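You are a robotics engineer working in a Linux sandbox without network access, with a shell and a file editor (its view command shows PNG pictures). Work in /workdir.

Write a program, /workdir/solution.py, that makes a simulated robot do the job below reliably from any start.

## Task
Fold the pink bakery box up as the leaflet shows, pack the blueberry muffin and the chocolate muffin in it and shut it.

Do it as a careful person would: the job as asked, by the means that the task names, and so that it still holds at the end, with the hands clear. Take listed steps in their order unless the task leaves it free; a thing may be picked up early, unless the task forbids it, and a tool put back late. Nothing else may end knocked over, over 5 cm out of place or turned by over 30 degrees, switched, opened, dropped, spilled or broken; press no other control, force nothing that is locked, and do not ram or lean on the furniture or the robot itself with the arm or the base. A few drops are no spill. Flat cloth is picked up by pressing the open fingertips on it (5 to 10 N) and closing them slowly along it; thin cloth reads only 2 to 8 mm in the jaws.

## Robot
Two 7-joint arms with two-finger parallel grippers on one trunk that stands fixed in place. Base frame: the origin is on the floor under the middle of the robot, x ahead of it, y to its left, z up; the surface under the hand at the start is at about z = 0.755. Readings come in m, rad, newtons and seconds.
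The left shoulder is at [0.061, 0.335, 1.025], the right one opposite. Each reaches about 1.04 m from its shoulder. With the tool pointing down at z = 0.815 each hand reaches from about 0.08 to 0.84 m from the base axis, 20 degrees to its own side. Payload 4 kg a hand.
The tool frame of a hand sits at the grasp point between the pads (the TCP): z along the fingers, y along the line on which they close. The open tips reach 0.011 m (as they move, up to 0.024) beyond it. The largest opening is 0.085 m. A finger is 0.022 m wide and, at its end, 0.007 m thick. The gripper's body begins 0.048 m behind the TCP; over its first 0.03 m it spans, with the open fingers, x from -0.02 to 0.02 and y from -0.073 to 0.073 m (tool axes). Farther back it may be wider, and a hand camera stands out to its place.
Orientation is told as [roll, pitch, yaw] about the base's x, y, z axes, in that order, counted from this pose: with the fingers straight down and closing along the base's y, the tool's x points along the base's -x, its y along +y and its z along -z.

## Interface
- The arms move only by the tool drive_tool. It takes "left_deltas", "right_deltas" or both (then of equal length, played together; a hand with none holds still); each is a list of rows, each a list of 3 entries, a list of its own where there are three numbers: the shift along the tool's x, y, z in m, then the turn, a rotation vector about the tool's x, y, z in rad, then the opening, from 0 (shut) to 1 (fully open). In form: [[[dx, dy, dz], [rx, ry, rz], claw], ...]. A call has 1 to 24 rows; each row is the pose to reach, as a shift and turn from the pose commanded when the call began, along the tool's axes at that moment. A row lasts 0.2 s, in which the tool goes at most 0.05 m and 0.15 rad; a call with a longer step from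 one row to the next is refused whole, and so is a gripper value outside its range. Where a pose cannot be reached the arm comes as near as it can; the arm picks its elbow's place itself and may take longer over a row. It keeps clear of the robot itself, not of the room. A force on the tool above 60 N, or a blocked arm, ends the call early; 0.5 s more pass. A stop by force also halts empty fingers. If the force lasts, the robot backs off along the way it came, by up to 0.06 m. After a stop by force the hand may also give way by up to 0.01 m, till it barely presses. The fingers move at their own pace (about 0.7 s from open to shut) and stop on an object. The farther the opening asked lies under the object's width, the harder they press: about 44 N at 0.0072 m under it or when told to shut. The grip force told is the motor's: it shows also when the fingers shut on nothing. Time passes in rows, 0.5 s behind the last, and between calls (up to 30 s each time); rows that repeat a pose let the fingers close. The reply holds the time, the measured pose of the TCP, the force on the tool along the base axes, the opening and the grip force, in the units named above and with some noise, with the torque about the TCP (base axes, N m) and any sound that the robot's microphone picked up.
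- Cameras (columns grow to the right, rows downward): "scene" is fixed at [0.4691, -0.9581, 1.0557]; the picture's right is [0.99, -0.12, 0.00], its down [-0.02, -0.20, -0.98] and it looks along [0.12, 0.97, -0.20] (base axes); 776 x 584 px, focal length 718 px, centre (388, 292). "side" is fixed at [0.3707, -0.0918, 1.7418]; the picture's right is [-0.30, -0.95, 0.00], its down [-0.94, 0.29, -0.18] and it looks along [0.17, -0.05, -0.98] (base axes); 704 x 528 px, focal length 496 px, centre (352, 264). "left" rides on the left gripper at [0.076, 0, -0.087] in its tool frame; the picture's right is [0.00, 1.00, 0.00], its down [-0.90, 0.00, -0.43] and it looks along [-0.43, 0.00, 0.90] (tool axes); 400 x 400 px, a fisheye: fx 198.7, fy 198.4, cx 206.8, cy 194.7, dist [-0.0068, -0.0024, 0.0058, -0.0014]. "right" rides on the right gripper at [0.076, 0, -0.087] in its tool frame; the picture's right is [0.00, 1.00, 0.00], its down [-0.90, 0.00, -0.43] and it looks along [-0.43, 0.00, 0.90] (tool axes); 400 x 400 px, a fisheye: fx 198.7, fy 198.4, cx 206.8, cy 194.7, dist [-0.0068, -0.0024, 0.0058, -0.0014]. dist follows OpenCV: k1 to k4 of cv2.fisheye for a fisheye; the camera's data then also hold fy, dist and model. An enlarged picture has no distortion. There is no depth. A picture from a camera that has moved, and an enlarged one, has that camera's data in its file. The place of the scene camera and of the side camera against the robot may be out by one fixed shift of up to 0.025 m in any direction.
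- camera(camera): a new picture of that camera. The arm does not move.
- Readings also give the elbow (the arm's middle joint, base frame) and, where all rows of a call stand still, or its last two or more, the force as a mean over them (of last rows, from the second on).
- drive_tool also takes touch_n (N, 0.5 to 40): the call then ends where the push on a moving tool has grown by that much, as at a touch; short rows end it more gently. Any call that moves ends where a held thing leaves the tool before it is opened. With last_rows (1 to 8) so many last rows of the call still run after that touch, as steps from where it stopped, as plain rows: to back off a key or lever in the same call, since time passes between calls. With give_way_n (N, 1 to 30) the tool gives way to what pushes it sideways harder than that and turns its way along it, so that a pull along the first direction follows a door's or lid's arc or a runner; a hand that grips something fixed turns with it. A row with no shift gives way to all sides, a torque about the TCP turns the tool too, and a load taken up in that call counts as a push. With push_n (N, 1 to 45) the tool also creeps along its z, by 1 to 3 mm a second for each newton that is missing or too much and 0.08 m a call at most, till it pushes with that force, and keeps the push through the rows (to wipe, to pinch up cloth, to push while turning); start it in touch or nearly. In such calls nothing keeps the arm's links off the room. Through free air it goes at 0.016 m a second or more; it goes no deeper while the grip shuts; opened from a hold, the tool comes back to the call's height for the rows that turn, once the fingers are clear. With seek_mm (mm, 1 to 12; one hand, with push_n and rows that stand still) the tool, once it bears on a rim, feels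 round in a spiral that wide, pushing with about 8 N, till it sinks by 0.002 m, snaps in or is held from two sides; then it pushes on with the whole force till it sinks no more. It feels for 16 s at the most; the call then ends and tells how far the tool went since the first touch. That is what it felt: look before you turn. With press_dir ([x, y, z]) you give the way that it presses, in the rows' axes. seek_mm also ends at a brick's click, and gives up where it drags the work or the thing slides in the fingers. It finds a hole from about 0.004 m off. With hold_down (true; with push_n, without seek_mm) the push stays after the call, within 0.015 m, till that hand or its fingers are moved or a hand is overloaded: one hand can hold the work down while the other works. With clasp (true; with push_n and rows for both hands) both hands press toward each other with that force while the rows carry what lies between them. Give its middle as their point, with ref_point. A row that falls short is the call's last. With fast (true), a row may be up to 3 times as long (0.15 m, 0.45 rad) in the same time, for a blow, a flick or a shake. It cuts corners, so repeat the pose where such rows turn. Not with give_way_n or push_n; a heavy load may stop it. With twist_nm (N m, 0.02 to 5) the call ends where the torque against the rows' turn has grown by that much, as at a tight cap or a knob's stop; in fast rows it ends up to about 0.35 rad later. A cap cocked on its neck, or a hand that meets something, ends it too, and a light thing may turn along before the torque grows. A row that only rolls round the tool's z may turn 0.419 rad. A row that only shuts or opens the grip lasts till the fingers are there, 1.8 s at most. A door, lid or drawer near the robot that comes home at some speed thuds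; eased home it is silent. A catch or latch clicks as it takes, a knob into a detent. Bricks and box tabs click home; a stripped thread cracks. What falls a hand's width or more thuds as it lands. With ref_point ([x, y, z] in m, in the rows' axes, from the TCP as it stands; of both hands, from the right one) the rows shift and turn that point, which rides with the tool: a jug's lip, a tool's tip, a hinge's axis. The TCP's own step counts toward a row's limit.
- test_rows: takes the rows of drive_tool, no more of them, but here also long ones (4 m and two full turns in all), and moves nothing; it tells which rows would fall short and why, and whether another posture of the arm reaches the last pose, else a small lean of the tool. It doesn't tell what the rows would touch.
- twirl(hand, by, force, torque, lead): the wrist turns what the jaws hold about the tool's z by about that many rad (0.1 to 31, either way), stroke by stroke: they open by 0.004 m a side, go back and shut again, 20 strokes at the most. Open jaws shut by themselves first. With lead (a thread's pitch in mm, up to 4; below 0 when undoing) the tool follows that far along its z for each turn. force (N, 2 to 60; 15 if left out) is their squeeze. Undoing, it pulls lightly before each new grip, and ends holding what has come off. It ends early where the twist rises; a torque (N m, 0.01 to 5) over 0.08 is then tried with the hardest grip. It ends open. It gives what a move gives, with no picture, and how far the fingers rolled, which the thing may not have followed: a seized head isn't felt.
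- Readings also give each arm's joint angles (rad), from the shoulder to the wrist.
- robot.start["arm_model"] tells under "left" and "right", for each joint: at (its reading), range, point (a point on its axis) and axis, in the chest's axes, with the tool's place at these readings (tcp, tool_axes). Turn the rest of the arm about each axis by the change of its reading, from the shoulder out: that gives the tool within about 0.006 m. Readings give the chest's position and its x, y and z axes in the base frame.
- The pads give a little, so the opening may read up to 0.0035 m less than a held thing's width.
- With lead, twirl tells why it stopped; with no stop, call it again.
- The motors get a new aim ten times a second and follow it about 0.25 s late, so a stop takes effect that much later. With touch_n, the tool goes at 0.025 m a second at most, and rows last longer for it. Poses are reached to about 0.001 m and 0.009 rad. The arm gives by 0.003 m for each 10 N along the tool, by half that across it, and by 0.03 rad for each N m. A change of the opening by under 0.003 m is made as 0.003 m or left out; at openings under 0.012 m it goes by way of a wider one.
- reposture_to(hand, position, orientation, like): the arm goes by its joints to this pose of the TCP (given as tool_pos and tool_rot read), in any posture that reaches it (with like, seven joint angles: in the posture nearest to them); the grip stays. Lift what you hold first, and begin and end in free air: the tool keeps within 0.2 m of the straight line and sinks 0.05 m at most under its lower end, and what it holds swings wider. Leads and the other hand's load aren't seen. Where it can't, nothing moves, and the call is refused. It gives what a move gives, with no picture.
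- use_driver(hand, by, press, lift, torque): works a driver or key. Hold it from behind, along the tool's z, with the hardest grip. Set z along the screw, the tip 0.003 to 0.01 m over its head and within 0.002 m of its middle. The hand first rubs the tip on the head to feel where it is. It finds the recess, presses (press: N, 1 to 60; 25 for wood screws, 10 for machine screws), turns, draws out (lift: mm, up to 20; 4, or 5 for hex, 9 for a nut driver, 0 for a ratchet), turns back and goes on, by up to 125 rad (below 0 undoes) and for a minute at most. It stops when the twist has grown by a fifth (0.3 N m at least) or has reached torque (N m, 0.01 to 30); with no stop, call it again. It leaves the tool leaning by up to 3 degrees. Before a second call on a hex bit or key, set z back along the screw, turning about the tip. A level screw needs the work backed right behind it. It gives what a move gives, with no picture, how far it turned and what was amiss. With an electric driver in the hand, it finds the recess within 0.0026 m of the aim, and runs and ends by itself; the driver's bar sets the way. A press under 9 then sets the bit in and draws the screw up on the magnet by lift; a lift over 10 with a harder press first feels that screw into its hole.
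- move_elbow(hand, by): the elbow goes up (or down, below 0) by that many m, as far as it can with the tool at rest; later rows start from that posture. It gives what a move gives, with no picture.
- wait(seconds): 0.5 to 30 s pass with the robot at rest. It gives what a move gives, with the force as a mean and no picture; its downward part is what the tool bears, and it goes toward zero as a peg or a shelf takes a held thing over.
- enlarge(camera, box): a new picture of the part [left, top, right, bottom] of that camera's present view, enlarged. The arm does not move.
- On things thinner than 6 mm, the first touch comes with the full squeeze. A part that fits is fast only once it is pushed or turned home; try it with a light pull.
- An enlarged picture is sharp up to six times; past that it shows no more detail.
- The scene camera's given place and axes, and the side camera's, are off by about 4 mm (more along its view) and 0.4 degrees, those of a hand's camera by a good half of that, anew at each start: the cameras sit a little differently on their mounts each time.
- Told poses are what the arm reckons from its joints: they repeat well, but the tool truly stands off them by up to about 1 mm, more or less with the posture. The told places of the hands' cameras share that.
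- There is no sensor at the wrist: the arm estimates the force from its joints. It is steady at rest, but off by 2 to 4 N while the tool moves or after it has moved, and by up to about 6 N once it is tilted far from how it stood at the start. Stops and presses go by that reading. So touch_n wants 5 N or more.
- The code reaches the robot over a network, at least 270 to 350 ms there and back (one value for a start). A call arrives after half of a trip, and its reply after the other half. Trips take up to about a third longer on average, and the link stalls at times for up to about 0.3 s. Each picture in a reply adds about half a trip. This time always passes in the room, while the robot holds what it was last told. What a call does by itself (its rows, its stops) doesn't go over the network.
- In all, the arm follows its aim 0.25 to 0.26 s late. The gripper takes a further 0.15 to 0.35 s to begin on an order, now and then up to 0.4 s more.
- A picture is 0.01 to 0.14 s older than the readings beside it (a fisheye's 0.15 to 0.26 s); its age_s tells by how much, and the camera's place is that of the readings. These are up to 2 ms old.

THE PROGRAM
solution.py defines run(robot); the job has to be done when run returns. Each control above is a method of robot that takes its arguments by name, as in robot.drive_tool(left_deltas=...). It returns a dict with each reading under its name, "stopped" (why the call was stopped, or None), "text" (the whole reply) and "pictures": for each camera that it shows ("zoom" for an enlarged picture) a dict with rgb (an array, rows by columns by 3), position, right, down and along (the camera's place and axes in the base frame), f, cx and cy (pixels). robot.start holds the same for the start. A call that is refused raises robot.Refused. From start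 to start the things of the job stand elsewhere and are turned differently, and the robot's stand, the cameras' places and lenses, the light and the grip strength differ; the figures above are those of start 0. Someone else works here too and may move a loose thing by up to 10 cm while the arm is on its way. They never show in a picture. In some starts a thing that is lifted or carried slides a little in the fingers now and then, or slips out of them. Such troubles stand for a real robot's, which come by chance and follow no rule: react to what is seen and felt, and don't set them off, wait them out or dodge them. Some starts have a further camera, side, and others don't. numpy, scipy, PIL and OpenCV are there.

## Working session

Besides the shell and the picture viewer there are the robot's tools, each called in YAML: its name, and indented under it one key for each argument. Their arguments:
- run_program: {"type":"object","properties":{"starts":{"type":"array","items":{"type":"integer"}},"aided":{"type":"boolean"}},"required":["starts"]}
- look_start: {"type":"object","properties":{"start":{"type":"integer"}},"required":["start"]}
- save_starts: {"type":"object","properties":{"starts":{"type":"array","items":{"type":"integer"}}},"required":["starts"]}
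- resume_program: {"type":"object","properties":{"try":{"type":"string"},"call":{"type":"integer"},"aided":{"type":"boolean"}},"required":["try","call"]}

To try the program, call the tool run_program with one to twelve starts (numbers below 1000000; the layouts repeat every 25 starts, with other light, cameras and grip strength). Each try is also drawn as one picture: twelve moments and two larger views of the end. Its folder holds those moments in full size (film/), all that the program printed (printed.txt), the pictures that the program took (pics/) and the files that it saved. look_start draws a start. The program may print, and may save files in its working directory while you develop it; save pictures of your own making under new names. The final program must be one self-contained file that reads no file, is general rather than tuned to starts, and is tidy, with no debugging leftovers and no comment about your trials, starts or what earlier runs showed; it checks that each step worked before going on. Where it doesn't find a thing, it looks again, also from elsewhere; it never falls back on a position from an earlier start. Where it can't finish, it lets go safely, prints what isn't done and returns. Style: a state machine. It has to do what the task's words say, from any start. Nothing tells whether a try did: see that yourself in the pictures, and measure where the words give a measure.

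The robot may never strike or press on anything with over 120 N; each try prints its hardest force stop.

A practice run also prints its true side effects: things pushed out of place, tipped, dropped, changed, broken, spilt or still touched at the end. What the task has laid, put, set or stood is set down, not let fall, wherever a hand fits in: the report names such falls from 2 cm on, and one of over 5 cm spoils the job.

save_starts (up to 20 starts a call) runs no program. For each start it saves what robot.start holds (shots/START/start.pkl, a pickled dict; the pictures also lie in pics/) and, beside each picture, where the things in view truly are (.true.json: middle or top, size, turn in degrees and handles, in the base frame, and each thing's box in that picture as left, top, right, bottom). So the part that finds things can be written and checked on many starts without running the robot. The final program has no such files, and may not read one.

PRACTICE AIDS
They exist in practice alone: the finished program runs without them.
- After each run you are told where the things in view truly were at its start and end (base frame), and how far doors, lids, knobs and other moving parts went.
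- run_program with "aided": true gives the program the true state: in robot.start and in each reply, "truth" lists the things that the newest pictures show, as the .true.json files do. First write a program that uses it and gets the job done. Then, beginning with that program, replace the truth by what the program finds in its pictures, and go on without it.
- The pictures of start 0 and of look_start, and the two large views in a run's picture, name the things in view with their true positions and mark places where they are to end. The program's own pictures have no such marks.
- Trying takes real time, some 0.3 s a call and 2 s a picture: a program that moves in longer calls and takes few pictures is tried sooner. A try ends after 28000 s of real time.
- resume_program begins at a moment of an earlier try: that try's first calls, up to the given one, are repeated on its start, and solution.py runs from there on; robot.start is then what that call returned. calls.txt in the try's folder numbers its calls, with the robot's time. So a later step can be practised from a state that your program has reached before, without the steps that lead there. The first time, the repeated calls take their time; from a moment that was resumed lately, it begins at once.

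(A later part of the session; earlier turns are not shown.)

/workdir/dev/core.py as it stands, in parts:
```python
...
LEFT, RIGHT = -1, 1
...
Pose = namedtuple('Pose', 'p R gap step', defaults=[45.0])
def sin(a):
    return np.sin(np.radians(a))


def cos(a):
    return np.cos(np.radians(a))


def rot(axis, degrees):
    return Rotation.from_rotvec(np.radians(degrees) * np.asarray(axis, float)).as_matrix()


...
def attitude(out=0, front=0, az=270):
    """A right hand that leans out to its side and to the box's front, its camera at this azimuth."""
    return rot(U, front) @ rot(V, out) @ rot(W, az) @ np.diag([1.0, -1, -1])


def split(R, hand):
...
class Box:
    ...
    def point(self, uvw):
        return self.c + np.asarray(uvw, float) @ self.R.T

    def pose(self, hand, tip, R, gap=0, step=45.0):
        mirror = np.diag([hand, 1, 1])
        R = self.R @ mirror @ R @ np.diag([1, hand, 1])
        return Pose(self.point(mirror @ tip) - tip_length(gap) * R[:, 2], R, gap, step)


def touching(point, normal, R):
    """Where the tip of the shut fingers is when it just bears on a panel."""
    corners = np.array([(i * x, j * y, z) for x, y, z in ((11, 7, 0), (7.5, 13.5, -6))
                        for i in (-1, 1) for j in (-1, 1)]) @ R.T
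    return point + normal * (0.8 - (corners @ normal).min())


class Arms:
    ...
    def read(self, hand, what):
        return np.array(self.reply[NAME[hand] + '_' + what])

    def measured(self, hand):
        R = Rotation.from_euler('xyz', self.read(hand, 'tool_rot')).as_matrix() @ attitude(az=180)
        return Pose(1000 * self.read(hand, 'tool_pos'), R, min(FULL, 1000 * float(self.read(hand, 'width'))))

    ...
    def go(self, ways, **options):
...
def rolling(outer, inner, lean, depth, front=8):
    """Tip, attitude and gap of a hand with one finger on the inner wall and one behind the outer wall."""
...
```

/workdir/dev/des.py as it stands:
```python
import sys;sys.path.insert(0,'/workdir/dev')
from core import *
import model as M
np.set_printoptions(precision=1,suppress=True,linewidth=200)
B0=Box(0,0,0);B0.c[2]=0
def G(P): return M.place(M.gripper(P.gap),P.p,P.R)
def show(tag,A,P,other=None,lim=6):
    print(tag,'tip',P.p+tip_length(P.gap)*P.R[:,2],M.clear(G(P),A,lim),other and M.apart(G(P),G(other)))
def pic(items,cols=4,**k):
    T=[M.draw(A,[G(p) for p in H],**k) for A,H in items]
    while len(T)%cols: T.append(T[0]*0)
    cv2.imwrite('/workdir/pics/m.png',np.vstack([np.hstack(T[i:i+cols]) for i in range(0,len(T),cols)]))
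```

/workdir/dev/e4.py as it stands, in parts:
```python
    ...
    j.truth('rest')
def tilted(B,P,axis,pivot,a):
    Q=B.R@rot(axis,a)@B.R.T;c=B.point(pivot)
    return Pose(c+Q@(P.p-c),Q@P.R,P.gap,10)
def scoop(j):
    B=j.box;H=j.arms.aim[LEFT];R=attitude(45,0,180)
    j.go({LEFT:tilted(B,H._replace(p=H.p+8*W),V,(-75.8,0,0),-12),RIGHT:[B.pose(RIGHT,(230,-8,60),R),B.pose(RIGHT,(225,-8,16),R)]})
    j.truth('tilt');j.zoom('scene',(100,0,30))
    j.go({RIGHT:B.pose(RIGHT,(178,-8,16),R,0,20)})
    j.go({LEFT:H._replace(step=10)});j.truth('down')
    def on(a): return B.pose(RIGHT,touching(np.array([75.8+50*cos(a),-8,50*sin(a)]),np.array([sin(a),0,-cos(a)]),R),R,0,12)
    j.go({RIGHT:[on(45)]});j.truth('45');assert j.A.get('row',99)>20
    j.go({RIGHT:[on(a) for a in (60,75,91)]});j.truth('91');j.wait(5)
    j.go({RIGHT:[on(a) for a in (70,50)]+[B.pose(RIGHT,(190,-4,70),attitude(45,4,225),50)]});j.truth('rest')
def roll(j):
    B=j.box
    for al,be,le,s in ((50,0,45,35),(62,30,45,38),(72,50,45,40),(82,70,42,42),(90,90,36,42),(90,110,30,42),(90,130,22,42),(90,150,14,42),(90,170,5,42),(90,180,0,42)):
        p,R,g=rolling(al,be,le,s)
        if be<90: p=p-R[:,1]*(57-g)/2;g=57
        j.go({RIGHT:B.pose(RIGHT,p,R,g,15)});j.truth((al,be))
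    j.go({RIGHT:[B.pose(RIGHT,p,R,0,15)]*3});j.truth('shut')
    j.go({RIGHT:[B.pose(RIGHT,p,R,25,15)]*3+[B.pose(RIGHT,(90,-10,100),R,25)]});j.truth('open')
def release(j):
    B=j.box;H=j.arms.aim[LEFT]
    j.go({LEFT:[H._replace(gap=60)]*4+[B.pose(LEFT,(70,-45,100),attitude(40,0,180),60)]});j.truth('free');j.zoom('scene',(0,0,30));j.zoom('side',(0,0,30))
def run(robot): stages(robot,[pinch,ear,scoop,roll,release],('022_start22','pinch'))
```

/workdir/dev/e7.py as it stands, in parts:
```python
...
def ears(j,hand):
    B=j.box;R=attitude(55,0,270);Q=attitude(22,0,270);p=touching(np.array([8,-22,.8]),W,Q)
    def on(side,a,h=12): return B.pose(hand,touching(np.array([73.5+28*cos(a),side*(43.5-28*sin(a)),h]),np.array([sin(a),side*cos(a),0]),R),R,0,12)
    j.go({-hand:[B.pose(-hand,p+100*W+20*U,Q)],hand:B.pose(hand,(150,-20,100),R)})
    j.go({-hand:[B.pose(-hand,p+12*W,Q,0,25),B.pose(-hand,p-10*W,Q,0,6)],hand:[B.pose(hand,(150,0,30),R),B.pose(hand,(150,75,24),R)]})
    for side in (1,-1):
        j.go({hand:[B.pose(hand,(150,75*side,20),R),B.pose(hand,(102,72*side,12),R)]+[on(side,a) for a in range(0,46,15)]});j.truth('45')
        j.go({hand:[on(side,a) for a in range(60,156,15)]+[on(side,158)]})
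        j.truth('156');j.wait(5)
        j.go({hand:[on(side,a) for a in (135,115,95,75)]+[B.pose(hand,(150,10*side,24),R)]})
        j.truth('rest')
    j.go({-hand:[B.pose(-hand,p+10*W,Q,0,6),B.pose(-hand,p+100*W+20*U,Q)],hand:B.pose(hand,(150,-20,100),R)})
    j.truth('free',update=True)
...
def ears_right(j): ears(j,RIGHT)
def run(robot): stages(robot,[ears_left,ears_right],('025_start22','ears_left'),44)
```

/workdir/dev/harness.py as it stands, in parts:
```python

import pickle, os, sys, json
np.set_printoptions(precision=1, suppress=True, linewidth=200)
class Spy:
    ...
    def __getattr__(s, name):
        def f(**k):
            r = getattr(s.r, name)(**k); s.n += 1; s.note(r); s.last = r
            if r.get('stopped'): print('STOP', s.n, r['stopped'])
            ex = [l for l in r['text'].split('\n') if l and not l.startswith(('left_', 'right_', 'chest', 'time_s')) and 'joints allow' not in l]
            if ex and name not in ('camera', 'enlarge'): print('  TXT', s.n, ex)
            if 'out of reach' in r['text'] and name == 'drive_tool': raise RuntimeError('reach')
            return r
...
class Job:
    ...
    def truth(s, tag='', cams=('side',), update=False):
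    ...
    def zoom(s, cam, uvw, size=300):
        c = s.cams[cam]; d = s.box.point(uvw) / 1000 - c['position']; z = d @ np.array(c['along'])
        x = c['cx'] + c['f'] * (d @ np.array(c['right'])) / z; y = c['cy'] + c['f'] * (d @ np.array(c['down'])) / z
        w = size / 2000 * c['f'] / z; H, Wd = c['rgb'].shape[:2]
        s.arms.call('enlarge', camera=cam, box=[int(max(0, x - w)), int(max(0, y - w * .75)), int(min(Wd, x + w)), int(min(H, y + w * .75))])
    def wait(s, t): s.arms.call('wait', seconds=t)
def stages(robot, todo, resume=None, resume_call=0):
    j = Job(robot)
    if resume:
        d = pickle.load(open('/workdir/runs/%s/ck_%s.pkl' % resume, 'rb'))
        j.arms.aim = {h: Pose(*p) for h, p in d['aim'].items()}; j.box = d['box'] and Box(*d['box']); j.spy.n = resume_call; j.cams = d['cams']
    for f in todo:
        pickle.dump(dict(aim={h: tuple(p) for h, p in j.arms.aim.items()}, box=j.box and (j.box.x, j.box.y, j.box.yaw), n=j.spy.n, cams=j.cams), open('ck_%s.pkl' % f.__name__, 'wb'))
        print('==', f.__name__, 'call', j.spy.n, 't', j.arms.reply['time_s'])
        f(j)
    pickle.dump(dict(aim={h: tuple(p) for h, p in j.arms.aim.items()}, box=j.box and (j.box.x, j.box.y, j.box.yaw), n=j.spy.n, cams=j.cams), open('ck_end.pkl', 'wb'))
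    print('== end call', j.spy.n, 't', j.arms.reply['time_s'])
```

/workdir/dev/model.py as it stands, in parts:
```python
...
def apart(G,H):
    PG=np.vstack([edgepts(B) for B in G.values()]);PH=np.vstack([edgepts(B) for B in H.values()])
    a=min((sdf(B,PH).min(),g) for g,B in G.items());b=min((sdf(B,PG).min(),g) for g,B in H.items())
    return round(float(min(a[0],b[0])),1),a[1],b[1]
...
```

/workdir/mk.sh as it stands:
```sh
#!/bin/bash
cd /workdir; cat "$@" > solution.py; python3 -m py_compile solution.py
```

View /workdir/runs/026_start22/film.png

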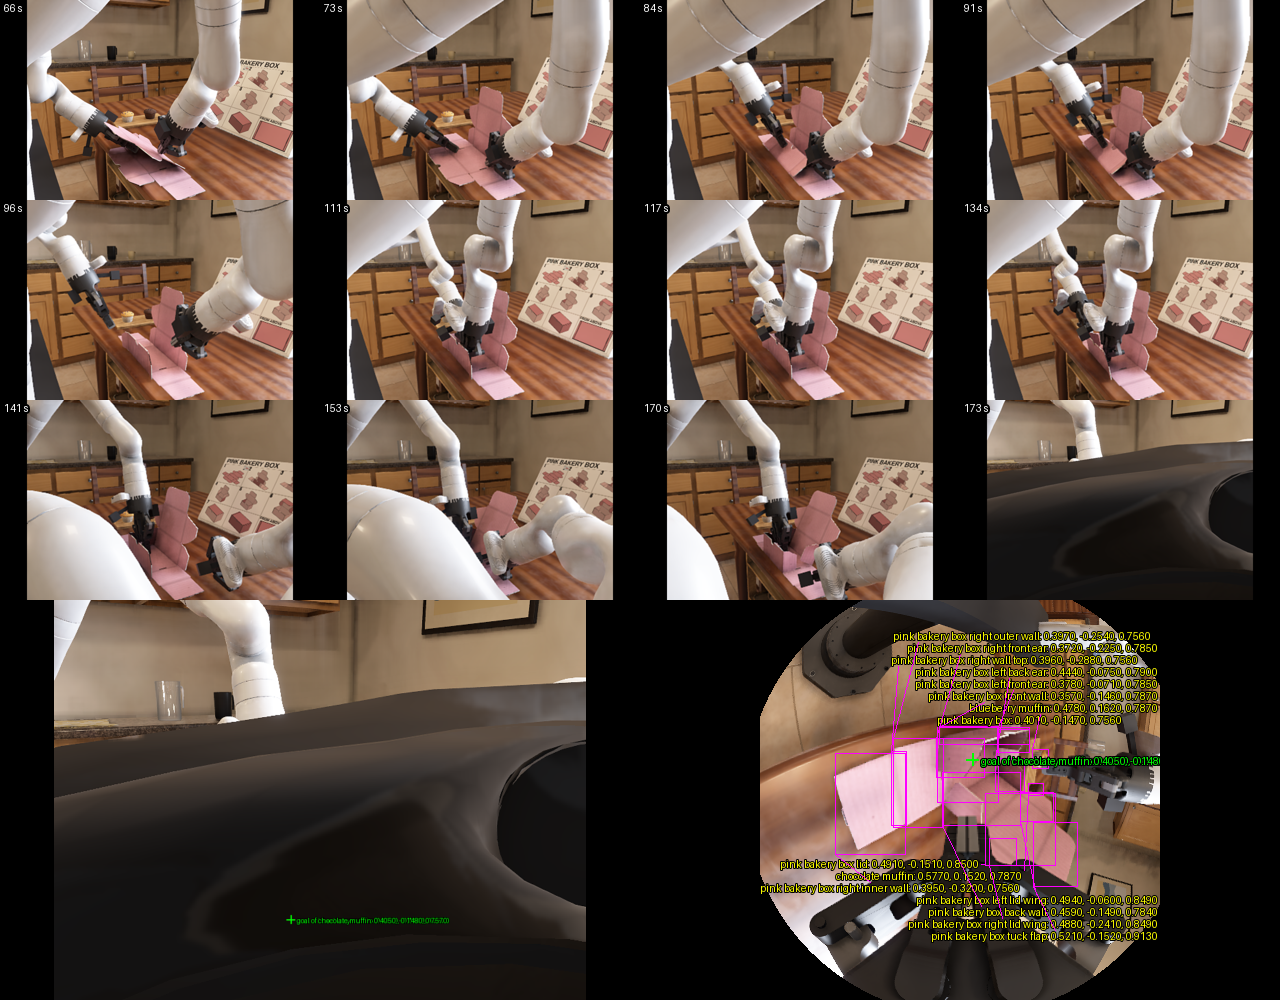

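```bash
cd /workdir; cat > t.py <<'E'
import sys;sys.path.insert(0,'dev')
from des import *
A=dict(bw=76,fw=80,lbe=88,lfe=91,rfe=150,rbe=88)
Q=attitude(12,0,270);p=touching(np.array([4,-14,.8]),W,Q);R=attitude(55,0,270)
P=B0.pose(RIGHT,(46,-22,12),R)
show('hold',A,B0.pose(LEFT,p,Q),P,lim=14)
A=dict(bw=78,fw=90,lbe=88,lfe=88,rfe=88,rbe=88)
for o,u,w in ((40,35,34),(35,25,38),(40,25,38)):
  for g in (0,60): show((o,u,w,g),A,B0.pose(LEFT,(u,-43.5,w),attitude(o,0,180),g),lim=14)
H=B0.pose(LEFT,(25,-43.5,38),attitude(40,0,180),0)
H2=B0.pose(LEFT,(73.4,-4,30),attitude(0,8,270),5)
for al,be,le,s in ((50,0,45,35),(72,50,45,40),(90,90,36,42),(90,110,30,42),(90,130,22,42),(90,150,14,42),(90,170,5,42),(90,180,0,42)):
    p,R,g=rolling(al,be,le,s)
    if be<90: p=p-R[:,1]*(57-g)/2;g=57
    P=B0.pose(RIGHT,p,R,g);A.update(row=al,rwt=be/2,riw=be/2)
    show((al,be,round(g)),A,P,H,lim=8);print('      ',M.apart(G(P),G(H2)))
E
python3 t.py
```

```text
hold tip [ -4.  -14.    3.1] {'base': (0.0, 'pad+'), 'lfe': (6.0, 'cpl+'), 'table': (1.6, 'pad+')} (32.4, 'hull-', 'fol+')
(40, 35, 34, 0) tip [-35.  -43.5  34. ] {'fw': (-0.8, 'pad+'), 'lfe': (-6.4, 'spr-')} None
(40, 35, 34, 60) tip [-35.  -43.5  34. ] {'lfe': (2.1, 'spr-'), 'lbe': (4.3, 'cpl-')} None
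(35, 25, 38, 0) tip [-25.  -43.5  38. ] {'fw': (-0.8, 'pad+'), 'lfe': (7.6, 'spr-')} None
(35, 25, 38, 60) tip [-25.  -43.5  38. ] {} None
(40, 25, 38, 0) tip [-25.  -43.5  38. ] {'fw': (-0.8, 'pad+'), 'lfe': (3.4, 'spr-')} None
(40, 25, 38, 60) tip [-25.  -43.5  38. ] {'lfe': (10.2, 'spr-'), 'lbe': (12.8, 'cpl-')} None
(50, 0, 57) tip [171.8  -1.2  50.1] {'riw': (-4.8, 'hull+')} (167.1, 'pad+', 'pad-')
       (158.5, 'fol+', 'drv-')
(72, 50, 57) tip [95.3 -1.2 79.8] {'riw': (-0.5, 'pad+')} (106.5, 'pad+', 'pad-')
       (77.8, 'fol+', 'drv-')
(90, 90, 57) tip [53.5 -1.7 50.3] {'rfe': (1.0, 'pad-'), 'rbe': (0.9, 'pad-'), 'row': (0.0, 'pad-'), 'riw': (-1.0, 'pad+')} (52.4, 'pad+', 'pad-')
       (37.8, 'fol2+', 'drv-')
(90, 110, 51) tip [54.3 -2.2 39.2] {'rfe': (1.0, 'pad-'), 'rbe': (1.0, 'pad-'), 'row': (0.0, 'pad-'), 'riw': (-1.1, 'pad+')} (48.3, 'pad+', 'pad-')
       (36.6, 'fol2+', 'drv-')
(90, 130, 41) tip [57.6 -2.9 30.8] {'rfe': (1.0, 'pad-'), 'rbe': (1.0, 'pad-'), 'row': (0.0, 'pad-'), 'riw': (-0.8, 'pad+')} (50.9, 'fol+', 'pad-')
       (36.9, 'cpl+', 'drv-')
(90, 150, 28) tip [63.  -3.5 24.6] {'rfe': (1.0, 'pad-'), 'rbe': (1.0, 'pad-'), 'row': (0.0, 'pad-'), 'riw': (-0.5, 'pad+')} (56.7, 'fol2+', 'pad-')
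       (30.1, 'drv+', 'drv-')
(90, 170, 14) tip [69.7 -3.9 21.3] {'rfe': (0.9, 'pad-'), 'rbe': (1.2, 'pad-'), 'row': (0.0, 'pad-'), 'rwt': (4.6, 'pad-'), 'riw': (-0.2, 'pad+')} (56.8, 'fol2+', 'pad-')
       (18.5, 'drv+', 'drv-')
(90, 180, 7) tip [73.3 -4.  20.7] {'rfe': (0.9, 'pad-'), 'rbe': (1.3, 'pad-'), 'row': (-0.0, 'pad-'), 'rwt': (1.3, 'spr-'), 'riw': (-0.0, 'pad+')} (53.6, 'vision', 'cam')
       (17.0, 'drv+', 'drv-')
```

```bash
cd /workdir; python3 - <<'E'
s=open('dev/e7.py').read()
s=s.replace("Q=attitude(22,0,270);p=touching(np.array([8,-22,.8]),W,Q)","Q=attitude(12,0,270);p=touching(np.array([0,-14,.8]),W,Q)")
s=s[:s.index('def run(robot)')]
s+='''
def tilted(B,P,axis,pivot,a):
    Q=B.R@rot(axis,a)@B.R.T;c=B.point(pivot)
    return Pose(c+Q@(P.p-c),Q@P.R,P.gap,10)
def side(j,hand):
    B=j.box;Q=attitude(35,0,180);R=attitude(45,0,180)
    def hold(u,w,g,step=20): return B.pose(-hand,(u,-45,w),Q,g,step)
    j.go({-hand:[hold(60,130,50,45),hold(50,80,50,45),hold(25,42,50)]+[hold(25,42,g) for g in (30,15,0,0)]+[hold(25,46,0,3)],hand:[B.pose(hand,(230,-8,90),R),B.pose(hand,(230,-8,60),R)]})
    H=hold(25,42,0,5);j.truth('pinch')
    j.go({-hand:tilted(B,H._replace(p=H.p+8*W),V,(-75.8*hand,0,0),-12*hand),hand:B.pose(hand,(225,-8,16),R)})
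    j.go({hand:B.pose(hand,(178,-8,16),R,0,20)})
    j.go({-hand:H});j.truth('down')
    def on(a): return B.pose(hand,touching(np.array([75.8+50*cos(a),-8,50*sin(a)]),np.array([sin(a),0,-cos(a)]),R),R,0,12)
    j.go({hand:[on(a) for a in (45,60,75,91)]});j.truth('91');j.wait(4)
    j.go({hand:[on(a) for a in (70,50)]+[B.pose(hand,(190,-4,70),attitude(45,4,225),50)]});j.truth('rest')
    way=[]
    for al,be,le,s in ((50,0,45,35),(62,30,45,38),(72,50,45,40),(82,70,42,42),(90,90,36,42),(90,110,30,42),(90,130,22,42),(90,150,14,42),(90,170,5,42),(90,180,0,42)):
        p,R,g=rolling(al,be,le,s)
        if be<90: p=p-R[:,1]*(57-g)/2;g=57
        way.append(B.pose(hand,p,R,g,15))
    j.go({hand:way[:5]});j.truth('90')
    j.go({hand:way[5:]+[B.pose(hand,p,R,0,15)]*3});j.truth('shut');print(j.spy.last.keys(),j.arms.measured(hand).gap)
    j.go({hand:[B.pose(hand,p,R,25,15)]*3+[B.pose(hand,(80,-10,110),R,25)]});j.truth('open')
    j.go({-hand:[H._replace(gap=50)]*4+[hold(50,80,50),hold(60,130,50,45)]});j.truth('free',update=True);j.zoom('side',(0,0,30),200)
    print('elbows',j.arms.read(LEFT,'elbow')*1000,j.arms.read(RIGHT,'elbow')*1000)
def side_right(j): side(j,RIGHT)
def side_left(j): side(j,LEFT)
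def run(robot): stages(robot,[ears_right,side_right,side_left],('026_start22','ears_right'),61)
'''
open('dev/e7.py','w').write(s)
s=open('dev/harness.py').read()
s=s.replace("ex = [l for l in r['text'].split('\\n') if l and not l.startswith(('left_', 'right_', 'chest', 'time_s')) and 'joints allow' not in l]","ex = [l[:160] for l in r['text'].split('\\n') if l and not re.match(r'(left|right)_(tool_|contact|ft_|width|grasp|joint|elbow)|chest|time_s', l) and 'joints allow' not in l]")
s=s.replace("import pickle, os","import re, pickle, os")
open('dev/harness.py','w').write(s)
E
./mk.sh dev/core.py dev/harness.py dev/e7.py; sed -n 60,63p runs/026_start22/calls.txt
```

```text
60 134.0 s camera
61 136.3 s drive_tool
62 136.7 s camera
63 139.0 s drive_tool
```

resume_program:
  try: "026_start22"
  call: 61
  aided: true

```text
start 22: the program ran to its end; ended at 270 s after 60 calls; force stops 0; side effects: none; picture: runs/027_start22/film.png
truly, at the start (base frame, m): pink bakery box middle [0.506, -0.135, 0.756], turned -91.0 degrees; blueberry muffin middle [0.478, 0.162, 0.787], turned 84.0 degrees; pink bakery box inside top [0.51, -0.135, 0.757], turned -91.0 degrees; chocolate muffin middle [0.577, 0.152, 0.787], turned 124.0 degrees; muffin board middle [0.528, 0.157, 0.761], turned -96.0 degrees; pink bakery box right outer wall middle [0.505, -0.242, 0.756], turned to -0.0 degrees (shut 90.0, open 0.0); pink bakery box right wall top middle [0.504, -0.275, 0.756], turned to -0.0 degrees (shut 90.0, open 0.0); pink bakery box right front ear middle [0.432, -0.226, 0.756], turned to -0.0 degrees (shut 90.0, open 0.0); pink bakery box right inner wall middle [0.504, -0.308, 0.756], turned to -0.0 degrees (shut 90.0, open 0.0); pink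 bakery box right back ear middle [0.577, -0.228, 0.756], turned to 0.0 degrees (shut 90.0, open 0.0); pink bakery box front wall middle [0.432, -0.134, 0.756], turned to 0.0 degrees (shut 90.0, open 0.0); pink bakery box left inner wall middle [0.508, 0.038, 0.756], turned to -0.0 degrees (shut 90.0, open 0.0); pink bakery box back wall middle [0.58, -0.136, 0.756], turned to -0.0 degrees (shut 90.0, open 0.0); pink bakery box right lid wing middle [0.653, -0.227, 0.756], turned to 0.0 degrees (shut 90.0, open 0.0); pink bakery box left wall top middle [0.507, 0.005, 0.756], turned to -0.0 degrees (shut 90.0, open 0.0); pink bakery box lid middle [0.654, -0.137, 0.756], turned to -0.0 degrees (shut 90.0, open 0.0)
truly, at the end (base frame, m): pink bakery box middle [0.436, -0.164, 0.756], turned -87.0 degrees; blueberry muffin middle [0.478, 0.162, 0.787], turned 84.0 degrees; pink bakery box inside top [0.44, -0.164, 0.757], turned -87.0 degrees; chocolate muffin middle [0.577, 0.152, 0.787], turned 124.0 degrees; pink bakery box left lid wing middle [0.502, -0.07, 0.857], turned to 0.0 degrees (shut 90.0, open 0.0); pink bakery box left front ear middle [0.403, -0.088, 0.787], turned to 76.3 degrees (shut 90.0, open 0.0); pink bakery box right inner wall middle [0.441, -0.253, 0.826], turned to 39.2 degrees (shut 90.0, open 0.0); pink bakery box left back ear middle [0.466, -0.088, 0.789], turned to 87.9 degrees (shut 90.0, open 0.0); pink bakery box right front ear middle [0.41, -0.239, 0.788], turned to 89.6 degrees (shut 90.0, open 0.0); pink bakery box front wall middle [0.388, -0.166, 0.786], turned to 81.2 degrees (shut 90.0, open 0.0); pink bakery box right wall top middle [0.442, -0.278, 0.806], turned to 55.0 degrees (shut 90.0, open 0.0); pink bakery box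 lid middle [0.506, -0.161, 0.857], turned to 0.5 degrees (shut 90.0, open 0.0); pink bakery box left outer wall middle [0.431, -0.057, 0.756], turned to 0.1 degrees (shut 90.0, open 0.0); pink bakery box left wall top middle [0.43, -0.024, 0.756], turned to 0.1 degrees (shut 90.0, open 0.0); pink bakery box right outer wall middle [0.441, -0.259, 0.78], turned to 50.7 degrees (shut 90.0, open 0.0); pink bakery box tuck flap middle [0.522, -0.16, 0.925], turned to 1.1 degrees (shut 90.0, open 0.0)
truly, parts that move: pink bakery box right outer wall turns from 90 (shut) to 0 (open) degrees: -0 at the start, -0 to 90.2 on the way, 50.7 at the end; pink bakery box right wall top turns from 90 (shut) to 0 (open) degrees: -0 at the start, -0 to 99.7 on the way, 55 at the end; pink bakery box right front ear turns from 90 (shut) to 0 (open) degrees: -0 at the start, -12.6 to 153.9 on the way, 89.6 at the end; pink bakery box right inner wall turns from 90 (shut) to 0 (open) degrees: -0 at the start, -0 to 65.2 on the way, 39.2 at the end; pink bakery box right back ear turns from 90 (shut) to 0 (open) degrees: 0 at the start, -0.6 to 150.6 on the way, 88 at the end; pink bakery box front wall turns from 90 (shut) to 0 (open) degrees: 0 at the start, 0 to 92.5 on the way, 81.2 at the end; pink bakery box left inner wall turns from 90 (shut) to 0 (open) degrees: -0 at the start, -0 to 1.2 on the way, 0.2 at the end; pink bakery box back wall turns from 90 (shut) to 0 (open) degrees: -0 at the start, -0 to 92.6 on the way, 75.4 at the end
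.1 -1.2] [ 0.6 -2.1 -2.6]
[92] 90 bw=76 fw=90 l=1 lbe=88 lfe=91 rbe=89 rfe=90 riw=14 rlw=-1 row=90 rwt=74 | [-0.8 -3.   1. ] (-93.0, 0) F [-0.2 -0.2 -2.8] [ 2.8 -2.1 -0.2]
  TXT 93 ['left_mean force: [0.23, -4.0, -4.26]', 'right_mean force: [2.81, 5.02, 6.75]']
[94] shut bw=76 fw=90 l=1 lbe=88 lfe=91 rbe=89 rfe=89 riw=65 rlw=-1 row=89 rwt=100 | [ 1.2 -2.9  1. ] (-93.0, 0) F [ 0.2 -4.  -4.2] [2.9 5.  6.6]
dict_keys(['stopped', 'text', 'taken', 'truth', 'pictures']) 16.8
[96] open bw=76 fw=90 l=1 lbe=88 lfe=91 low=1 rbe=88 rfe=89 riw=39 rlw=-1 row=51 rwt=55 | [ 0.2 -3.   2. ] (-93.0, 1) F [-0.4  0.4 -1.2] [ 1.1 -1.6 -0.5]
[98] free fw=89 l=1 lbe=88 lfe=91 rbe=88 rfe=89 riw=39 rlw=-1 row=50 rwt=55 tf=1 | [ 0.2 -3.   1. ] (-93.0, 0) F [ 0.2  0.1 -3. ] [ 1.3 -0.9  0.4]
elbows [ 205.8  190.  1393.9] [ 240.1 -452.9 1385. ]
== side_left call 99 t 213.2
STOP 100 stopped in row 20 (right hand): the held thing left the tool; the commanded pose is now the measured one
  TXT 100 ['stopped in row 20 (right hand): the held thing left the tool; the commanded pose is now the measured one']
[103] pinch bw=76 fw=82 lbe=88 lfe=91 liw=1 lwt=1 rbe=88 rfe=90 riw=45 row=54 rwt=65 | [3.9 1.2 4. ] (-89.0, 4) F [-1.7  0.6 -1.1] [ 2.1 -1.3  1.6]
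[107] down bw=75 fw=79 lfe=91 rbe=88 rfe=90 riw=43 row=59 rwt=58 | [10.6  8.6  1. ] (-93.0, 0) F [-0.1  2.2 -1. ] [ -2.4 -11.9  25.1]
[109] 91 fw=79 lbe=88 lfe=91 rbe=88 rfe=90 riw=43 row=59 rwt=58 | [10.6  8.6  1. ] (-93.0, 0) F [-1.   0.  -1.4] [ -1.8 -10.9  24.9]
  TXT 110 ['left_mean force: [-1.06, -0.02, -1.53]', 'right_mean force: [-1.64, -10.51, 24.68]']
[112] rest bw=75 fw=79 lfe=91 rbe=88 rfe=90 riw=43 row=59 rwt=58 | [10.6  8.6  1. ] (-93.0, 0) F [-2.1 -1.7 -3.6] [-1.6 -9.8 24.5]
[114] 90 bw=75 fw=79 lbe=88 lfe=91 rbe=88 rfe=90 riw=43 row=59 rwt=58 | [10.6  8.6  1. ] (-93.0, 0) F [-1.5  1.6 -2.2] [-1.3 -9.2 24.3]
  TXT 115 ['left_mean force: [0.38, -3.93, -0.71]', 'right_mean force: [-0.95, -7.52, 23.55]']
[116] shut fw=79 lbe=88 lfe=76 rbe=88 rfe=90 riw=43 row=59 rwt=58 | [9.6 8.5 1. ] (-93.0, 0) F [ 0.5 -3.9 -0.9] [-0.8 -7.4 23.4]
dict_keys(['stopped', 'text', 'taken', 'truth', 'pictures']) 5.6
[118] open bw=75 fw=79 lbe=88 lfe=76 rbe=88 rfe=90 riw=43 row=59 rwt=58 | [9.6 8.5 1. ] (-93.0, 0) F [ 0.7 -1.1 -2.1] [-0.9 -7.7 22.9]
[120] free fw=81 lbe=88 lfe=76 rfe=90 riw=39 row=51 rwt=55 tf=1 | [ 8.  19.4  1. ] (-87.0, 0) F [ 0.2 -0.6 -2.9] [ 1.7 -1.3 -1.5]
elbows [ 102.9   38.9 1326.1] [ 177.2 -566.9 1351.8]
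== end call 121 t 268.7
```

```bash
cd /workdir; cat runs/027_start22/printed.txt | head -32 | cut -c1-220; ls runs/027_start22/pics | grep png | tr '\n' ' '
```

```text
== ears_right call 61 t 136.3
[65] 45 bw=91 fw=80 l=1 lbe=88 lfe=91 rbe=43 rfe=-13 rlw=-1 | [0. 0. 1.] (-93.0, 0) F [-1.6  4.7 15.7] [ 3.2 -2.4 -2.2]
[67] 156 bw=78 fw=80 l=1 lbe=88 lfe=91 rbe=150 rfe=-13 rlw=-1 | [0. 0. 1.] (-93.0, 0) F [-1.6  4.6 15.5] [ 0.4 -1.9 -1.2]
  TXT 68 ['left_mean force: [-1.5, 4.47, 15.53]', 'right_mean force: [0.64, -2.04, -1.49]']
[70] rest bw=78 fw=80 l=1 lbe=88 lfe=91 rbe=88 rfe=-13 rlw=-1 | [1.  0.1 1. ] (-93.0, 0) F [-1.8  4.  15.5] [ 0.2 -2.1 -1.4]
[72] 45 bw=78 fw=92 l=1 lbe=88 lfe=91 rbe=88 rfe=41 rlw=-1 | [1.  0.1 1. ] (-93.0, 0) F [-1.7  4.8 15.7] [ 0.  -2.  -1.7]
[74] 156 bw=78 fw=81 l=1 lbe=88 lfe=91 rbe=88 rfe=153 rlw=-1 | [1.  0.1 1. ] (-93.0, 0) F [-1.7  4.6 15.5] [ 2.5 -2.9 -1.3]
  TXT 75 ['left_mean force: [-1.64, 4.58, 15.65]', 'right_mean force: [2.49, -3.14, -1.26]']
[77] rest bw=78 fw=80 l=1 lbe=88 lfe=91 rbe=88 rfe=90 rlw=-1 | [1.  0.1 1. ] (-93.0, 0) F [-2.1  3.9 15.5] [ 1.6 -1.8 -2.1]
[79] free bw=77 fw=80 l=1 lbe=88 lfe=91 rfe=90 rlw=-1 tf=1 | [0. 0. 1.] (-93.0, 0) F [-0.4 -0.8 -1.6] [ 1.6 -2.1 -1.8]
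== side_right call 79 t 173.5
[81] pinch bw=76 fw=87 l=1 lbe=88 lfe=91 rbe=88 rfe=90 | [ 0.2 -3.   3. ] (-93.0, 3) F [-0.7  1.3 -1.2] [ 1.  -0.8 -0.3]
[85] down bw=76 fw=90 l=1 lbe=88 lfe=91 lwt=1 rbe=88 rfe=90 riw=7 row=14 rwt=8 | [-0.8 -3.   1. ] (-93.0, 0) F [-1.4  0.6 -1.9] [ 1.2 -2.5 -1.1]
[87] 91 bw=76 fw=90 l=1 lbe=88 lfe=91 rbe=89 rfe=90 riw=5 rlw=-1 row=90 rwt=9 | [-0.8 -3.   1. ] (-93.0, 0) F [ 0.3  0.9 -1.6] [ 2.1 -3.6 -1. ]
  TXT 88 ['left_mean force: [0.31, 0.77, -1.7]', 'right_mean force: [2.15, -3.46, -0.76]']
[90] rest bw=76 fw=90 l=1 lbe=88 lfe=91 lwt=1 rfe=90 riw=5 row=48 rwt=9 | [-0.8 -3.   1. ] (-93.0, 0) F [ 0.6 -0.1 -1.2] [ 0.6 -2.1 -2.6]
[92] 90 bw=76 fw=90 l=1 lbe=88 lfe=91 rbe=89 rfe=90 riw=14 rlw=-1 row=90 rwt=74 | [-0.8 -3.   1. ] (-93.0, 0) F [-0.2 -0.2 -2.8] [ 2.8 -2.1 -0.2]
  TXT 93 ['left_mean force: [0.23, -4.0, -4.26]', 'right_mean force: [2.81, 5.02, 6.75]']
[94] shut bw=76 fw=90 l=1 lbe=88 lfe=91 rbe=89 rfe=89 riw=65 rlw=-1 row=89 rwt=100 | [ 1.2 -2.9  1. ] (-93.0, 0) F [ 0.2 -4.  -4.2] [2.9 5.  6.6]
dict_keys(['stopped', 'text', 'taken', 'truth', 'pictures']) 16.8
[96] open bw=76 fw=90 l=1 lbe=88 lfe=91 low=1 rbe=88 rfe=89 riw=39 rlw=-1 row=51 rwt=55 | [ 0.2 -3.   2. ] (-93.0, 1) F [-0.4  0.4 -1.2] [ 1.1 -1.6 -0.5]
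[98] free fw=89 l=1 lbe=88 lfe=91 rbe=88 rfe=89 riw=39 rlw=-1 row=50 rwt=55 tf=1 | [ 0.2 -3.   1. ] (-93.0, 0) F [ 0.2  0.1 -3. ] [ 1.3 -0.9  0.4]
elbows [ 205.8  190.  1393.9] [ 240.1 -452.9 1385. ]
== side_left call 99 t 213.2
STOP 100 stopped in row 20 (right hand): the held thing left the tool; the commanded pose is now the measured one
  TXT 100 ['stopped in row 20 (right hand): the held thing left the tool; the commanded pose is now the measured one']
[103] pinch bw=76 fw=82 lbe=88 lfe=91 liw=1 lwt=1 rbe=88 rfe=90 riw=45 row=54 rwt=65 | [3.9 1.2 4. ] (-89.0, 4) F [-1.7  0.6 -1.1] [ 2.1 -1.3  1.6]
[107] down bw=75 fw=79 lfe=91 rbe=88 rfe=90 riw=43 row=59 rwt=58 | [10.6  8.6  1. ] (-93.0, 0) F [-0.1  2.2 -1. ] [ -2.4 -11.9  25.1]
[109] 91 fw=79 lbe=88 lfe=91 rbe=88 rfe=90 riw=43 row=59 rwt=58 | [10.6  8.6  1. ] (-93.0, 0) F [-1.   0.  -1.4] [ -1.8 -10.9  24.9]
  TXT 110 ['left_mean force: [-1.06, -0.02, -1.53]', 'right_mean force: [-1.64, -10.51, 24.68]']
[112] rest bw=75 fw=79 lfe=91 rbe=88 rfe=90 riw=43 row=59 rwt=58 | [10.6  8.6  1. ] (-93.0, 0) F [-2.1 -1.7 -3.6] [-1.6 -9.8 24.5]
[114] 90 bw=75 fw=79 lbe=88 lfe=91 rbe=88 rfe=90 riw=43 row=59 rwt=58 | [10.6  8.6  1. ] (-93.0, 0) F [-1.5  1.6 -2.2] [-1.3 -9.2 24.3]
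090_side.png 092_side.png 096_side.png 098_side.png 101_side.png 104_side.png 107_side.png 110_side.png 114_side.png 116_side.png 120_side.png 122_side.png 125_side.png 127_side.png 129_side.png 130_zoom.png 135_side.png 140_side.png 142_side.png 146_side.png 148_side.png 151_side.png 153_side.png 155_side.png 156_zoom.png 
```

```bash
cd /workdir; cat runs/023_start22/printed.txt | tail -22 | cut -c1-220; python3 - <<'E'
import json
for t in json.load(open('/workdir/shots/22/pics/000_side.true.json'))['things']:
    if 'right' in t['name'] or t['name'].endswith(('box','inside','lid')): print(t)
E
```

```text
== scoop call 26 t 62.1
[28] tilt fw=90 lbe=1 liw=2 low=3 lwt=4 rfe=88 | [-5.   0.1 19. ] (-89.0, 9) F [-0.9  1.7 -2.3] [ 0.3 -1.3 -1. ]
[32] down fw=90 lbe=1 liw=1 lwt=1 rfe=88 riw=8 row=14 rwt=8 | [-1.  0.  1.] (-89.0, 0) F [-1.7  2.1  2.2] [ 0.9 -2.4 -1.5]
[34] 45 fw=90 lbe=1 liw=1 lwt=1 rfe=88 riw=5 row=43 rwt=9 | [-2.  2.  1.] (-89.0, 0) F [-2.1  2.5  2. ] [ 1.  -2.8 -2.3]
[36] 91 fw=90 lbe=1 liw=1 lwt=1 rfe=89 riw=5 row=90 rwt=9 | [-1.  2.  1.] (-89.0, 0) F [-1.5  2.5  2.9] [-0.7 -2.6 -1. ]
[39] rest fw=90 lbe=1 liw=1 lwt=1 rfe=88 riw=5 row=49 rwt=9 | [-1.  1.  1.] (-89.0, 0) F [-1.3  1.8  1.8] [-0.1 -0.8 -0.7]
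== roll call 39 t 83.9
[41] (50, 0) fw=90 lbe=1 liw=1 lwt=1 rfe=88 riw=5 row=49 rwt=9 | [-1.  1.  1.] (-89.0, 0) F [-1.5  1.2  1.5] [ 1.  -2.6 -1.6]
[43] (62, 30) fw=90 lbe=1 liw=1 lwt=1 rfe=88 riw=5 row=68 rwt=9 | [-1.  1.  1.] (-89.0, 0) F [-1.3  0.9  1.5] [ 0.7 -3.4 -2. ]
[45] (72, 50) fw=90 lbe=1 liw=1 lwt=1 rfe=89 riw=6 row=86 rwt=11 | [-1.  1.  1.] (-89.0, 0) F [-1.3  0.5  1. ] [ 2.6 -1.9 -0.4]
[47] (82, 70) fw=90 lbe=1 liw=1 lwt=1 rfe=90 riw=16 row=90 rwt=37 | [-1.  1.  1.] (-89.0, 0) F [-1.3  1.1  1.6] [ 2.6 -3.4 -0.8]
[49] (90, 90) fw=90 lbe=1 liw=1 lwt=1 rfe=89 riw=15 row=89 rwt=74 | [-1.  1.  1.] (-89.0, 0) F [-1.5  1.9  1.9] [ 0.9 -2.5  2. ]
[51] (90, 110) fw=90 lbe=1 liw=1 lwt=1 rfe=89 riw=14 row=89 rwt=94 | [-1.  1.  1.] (-89.0, 0) F [-1.3  0.7  1.2] [ 1.  -3.1  1.4]
[53] (90, 130) fw=90 lbe=1 liw=1 lwt=1 rfe=89 riw=28 row=89 rwt=101 | [-1.  1.  1.] (-89.0, 0) F [-0.8  0.4  1.6] [ 1.4 -0.5  0.2]
[55] (90, 150) fw=90 lbe=1 liw=1 lwt=1 rfe=89 riw=50 row=89 rwt=101 | [0. 1. 1.] (-89.0, 0) F [-1.  -0.2  2.2] [2.1 0.  0.2]
[57] (90, 170) fw=90 lbe=1 liw=1 lwt=1 rfe=89 riw=65 row=89 rwt=100 | [0. 1. 1.] (-89.0, 0) F [-1.  -1.2  1.2] [0.5 3.5 2.5]
[59] (90, 180) fw=90 lbe=1 liw=1 lwt=1 rfe=89 riw=77 row=89 rwt=91 | [1. 1. 1.] (-89.0, 0) F [-1.3 -3.9  0.4] [0.8 4.1 6.4]
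[61] shut fw=89 lbe=1 liw=1 lwt=1 rfe=89 riw=86 row=89 rwt=84 | [1. 1. 1.] (-89.0, 0) F [-1.3 -3.8  0.6] [0.9 2.6 7.2]
[63] open fw=90 lbe=1 liw=1 low=1 lwt=1 rfe=89 riw=94 row=90 rwt=85 | [0. 1. 1.] (-89.0, 0) F [-0.8  0.4  1.8] [ 3.2 -2.2 -0.6]
== release call 63 t 109.7
[65] free fw=66 lbe=1 liw=1 lwt=1 rfe=89 riw=94 row=89 rwt=86 | [ 0.3 16.   1. ] (-91.0, 0) F [-1.1 -0.1 -1.9] [ 2.5 -2.3 -0.2]
== end call 67 t 113.8
{'name': 'pink bakery box', 'centre': [0.506, -0.135, 0.756], 'size': [0.151, 0.087, 0.002], 'yaw': -91.0, 'tilt': 0, 'foot_top_z': [0.755, 0.757], 'box': [366, 267, 449, 312]}
{'name': 'pink bakery box inside', 'top': [0.51, -0.135, 0.757], 'size': [0.112, 0.061], 'yaw': -91.0}
{'name': 'pink bakery box right outer wall', 'centre': [0.505, -0.242, 0.756], 'moves': 'turns', 'axis': [-1.0, 0.01, 0.0], 'pivot': [0.505, -0.211, 0.756], 'now': -0.0, 'shut_open': [90.0, 0.0], 'box': [446, 267, 483, 313]}
{'name': 'pink bakery box right wall top', 'centre': [0.504, -0.275, 0.756], 'moves': 'turns', 'axis': [-1.0, 0.01, 0.0], 'pivot': [0.504, -0.273, 0.756], 'now': -0.0, 'shut_open': [90.0, 0.0], 'box': [480, 269, 485, 311]}
{'name': 'pink bakery box right front ear', 'centre': [0.432, -0.226, 0.756], 'handles': [[0.436, -0.239, 0.756]], 'moves': 'turns', 'axis': [-1.0, 0.01, 0.0], 'pivot': [0.43, -0.208, 0.756], 'now': -0.0, 'shut_open': [90.0, 0.0], 'box': [447, 313, 470, 344]}
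{'name': 'pink bakery box right inner wall', 'centre': [0.504, -0.308, 0.756], 'handles': [[0.504, -0.331, 0.756]], 'moves': 'turns', 'axis': [-1.0, 0.01, 0.0], 'pivot': [0.504, -0.278, 0.756], 'now': -0.0, 'shut_open': [90.0, 0.0], 'box': [482, 269, 518, 311]}
{'name': 'pink bakery box right back ear', 'centre': [0.577, -0.228, 0.756], 'handles': [[0.574, -0.241, 0.756]], 'moves': 'turns', 'axis': [-1.0, 0.01, 0.0], 'pivot': [0.58, -0.209, 0.756], 'now': 0.0, 'shut_open': [90.0, 0.0], 'box': [444, 239, 466, 267]}
{'name': 'pink bakery box right lid wing', 'centre': [0.653, -0.227, 0.756], 'handles': [[0.66, -0.25, 0.756]], 'moves': 'turns', 'axis': [-1.0, 0.01, 0.0], 'pivot': [0.652, -0.204, 0.756], 'now': 0.0, 'shut_open': [90.0, 0.0], 'box': [439, 200, 467, 237]}
{'name': 'pink bakery box lid', 'centre': [0.654, -0.137, 0.756], 'moves': 'turns', 'axis': [-0.01, -1.0, 0.0], 'pivot': [0.611, -0.136, 0.756], 'now': -0.0, 'shut_open': [90.0, 0.0], 'box': [369, 197, 441, 237]}
```

View /workdir/runs/027_start22/pics/130_zoom.png

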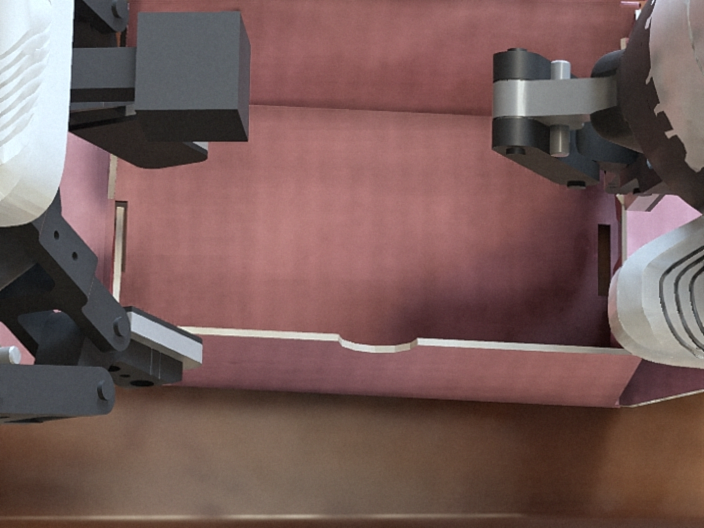

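```bash
cd /workdir; cat > dev/e8.py <<'E'
def fin(j):
    hand=RIGHT;j.box=B=Box(*pickle.load(open('/workdir/runs/027_start22/ck_side_right.pkl','rb'))['box'])
    j.arms.aim[LEFT]=j.arms.aim[LEFT]._replace(gap=0)
    way=[]
    for al,be,le,s in ((90,110,28,42),(90,125,16,44),(90,138,5,46),(90,146,-3,46)):
        p,R,g=rolling(al,be,le,s);way.append(B.pose(hand,p,R,g,15))
    j.go({hand:way});j.truth('146');print(p,g)
    for g,le,dw in ((26,-2,.5),(21,-1,1),(16,0,1.5),(11,0,2),(6,0,2.5),(0,0,2.5)):
        R=attitude(le,8);P=B.pose(hand,(76.6-max(g,6)/2,-4,p[2]+dw),R,g,15)
        j.go({hand:[P,P]});j.truth((g,j.arms.measured(hand).gap))
    j.go({hand:[P._replace(gap=25)]*3+[B.pose(hand,(80,-10,110),R,25)]});j.truth('open')
def run(robot): stages(robot,[fin],('027_start22','side_right'),91,True)
E
python3 - <<'E'
s=open('dev/harness.py').read()
s=s.replace("resume_call=0):","resume_call=0, fresh=False):")
s=s.replace("j.arms.aim = {h: Pose(*p) for h, p in d['aim'].items()};","j.arms.aim = j.arms.aim if fresh else {h: Pose(*p) for h, p in d['aim'].items()};")
s=s.replace("ft_|width","ft_|mean|width")
open('dev/harness.py','w').write(s)
E
./mk.sh dev/core.py dev/harness.py dev/e8.py; sed -n 89,93p runs/027_start22/calls.txt
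```

```text
89 197.0 s drive_tool
90 197.3 s camera
91 202.0 s drive_tool
92 202.4 s camera
93 205.4 s drive_tool
```

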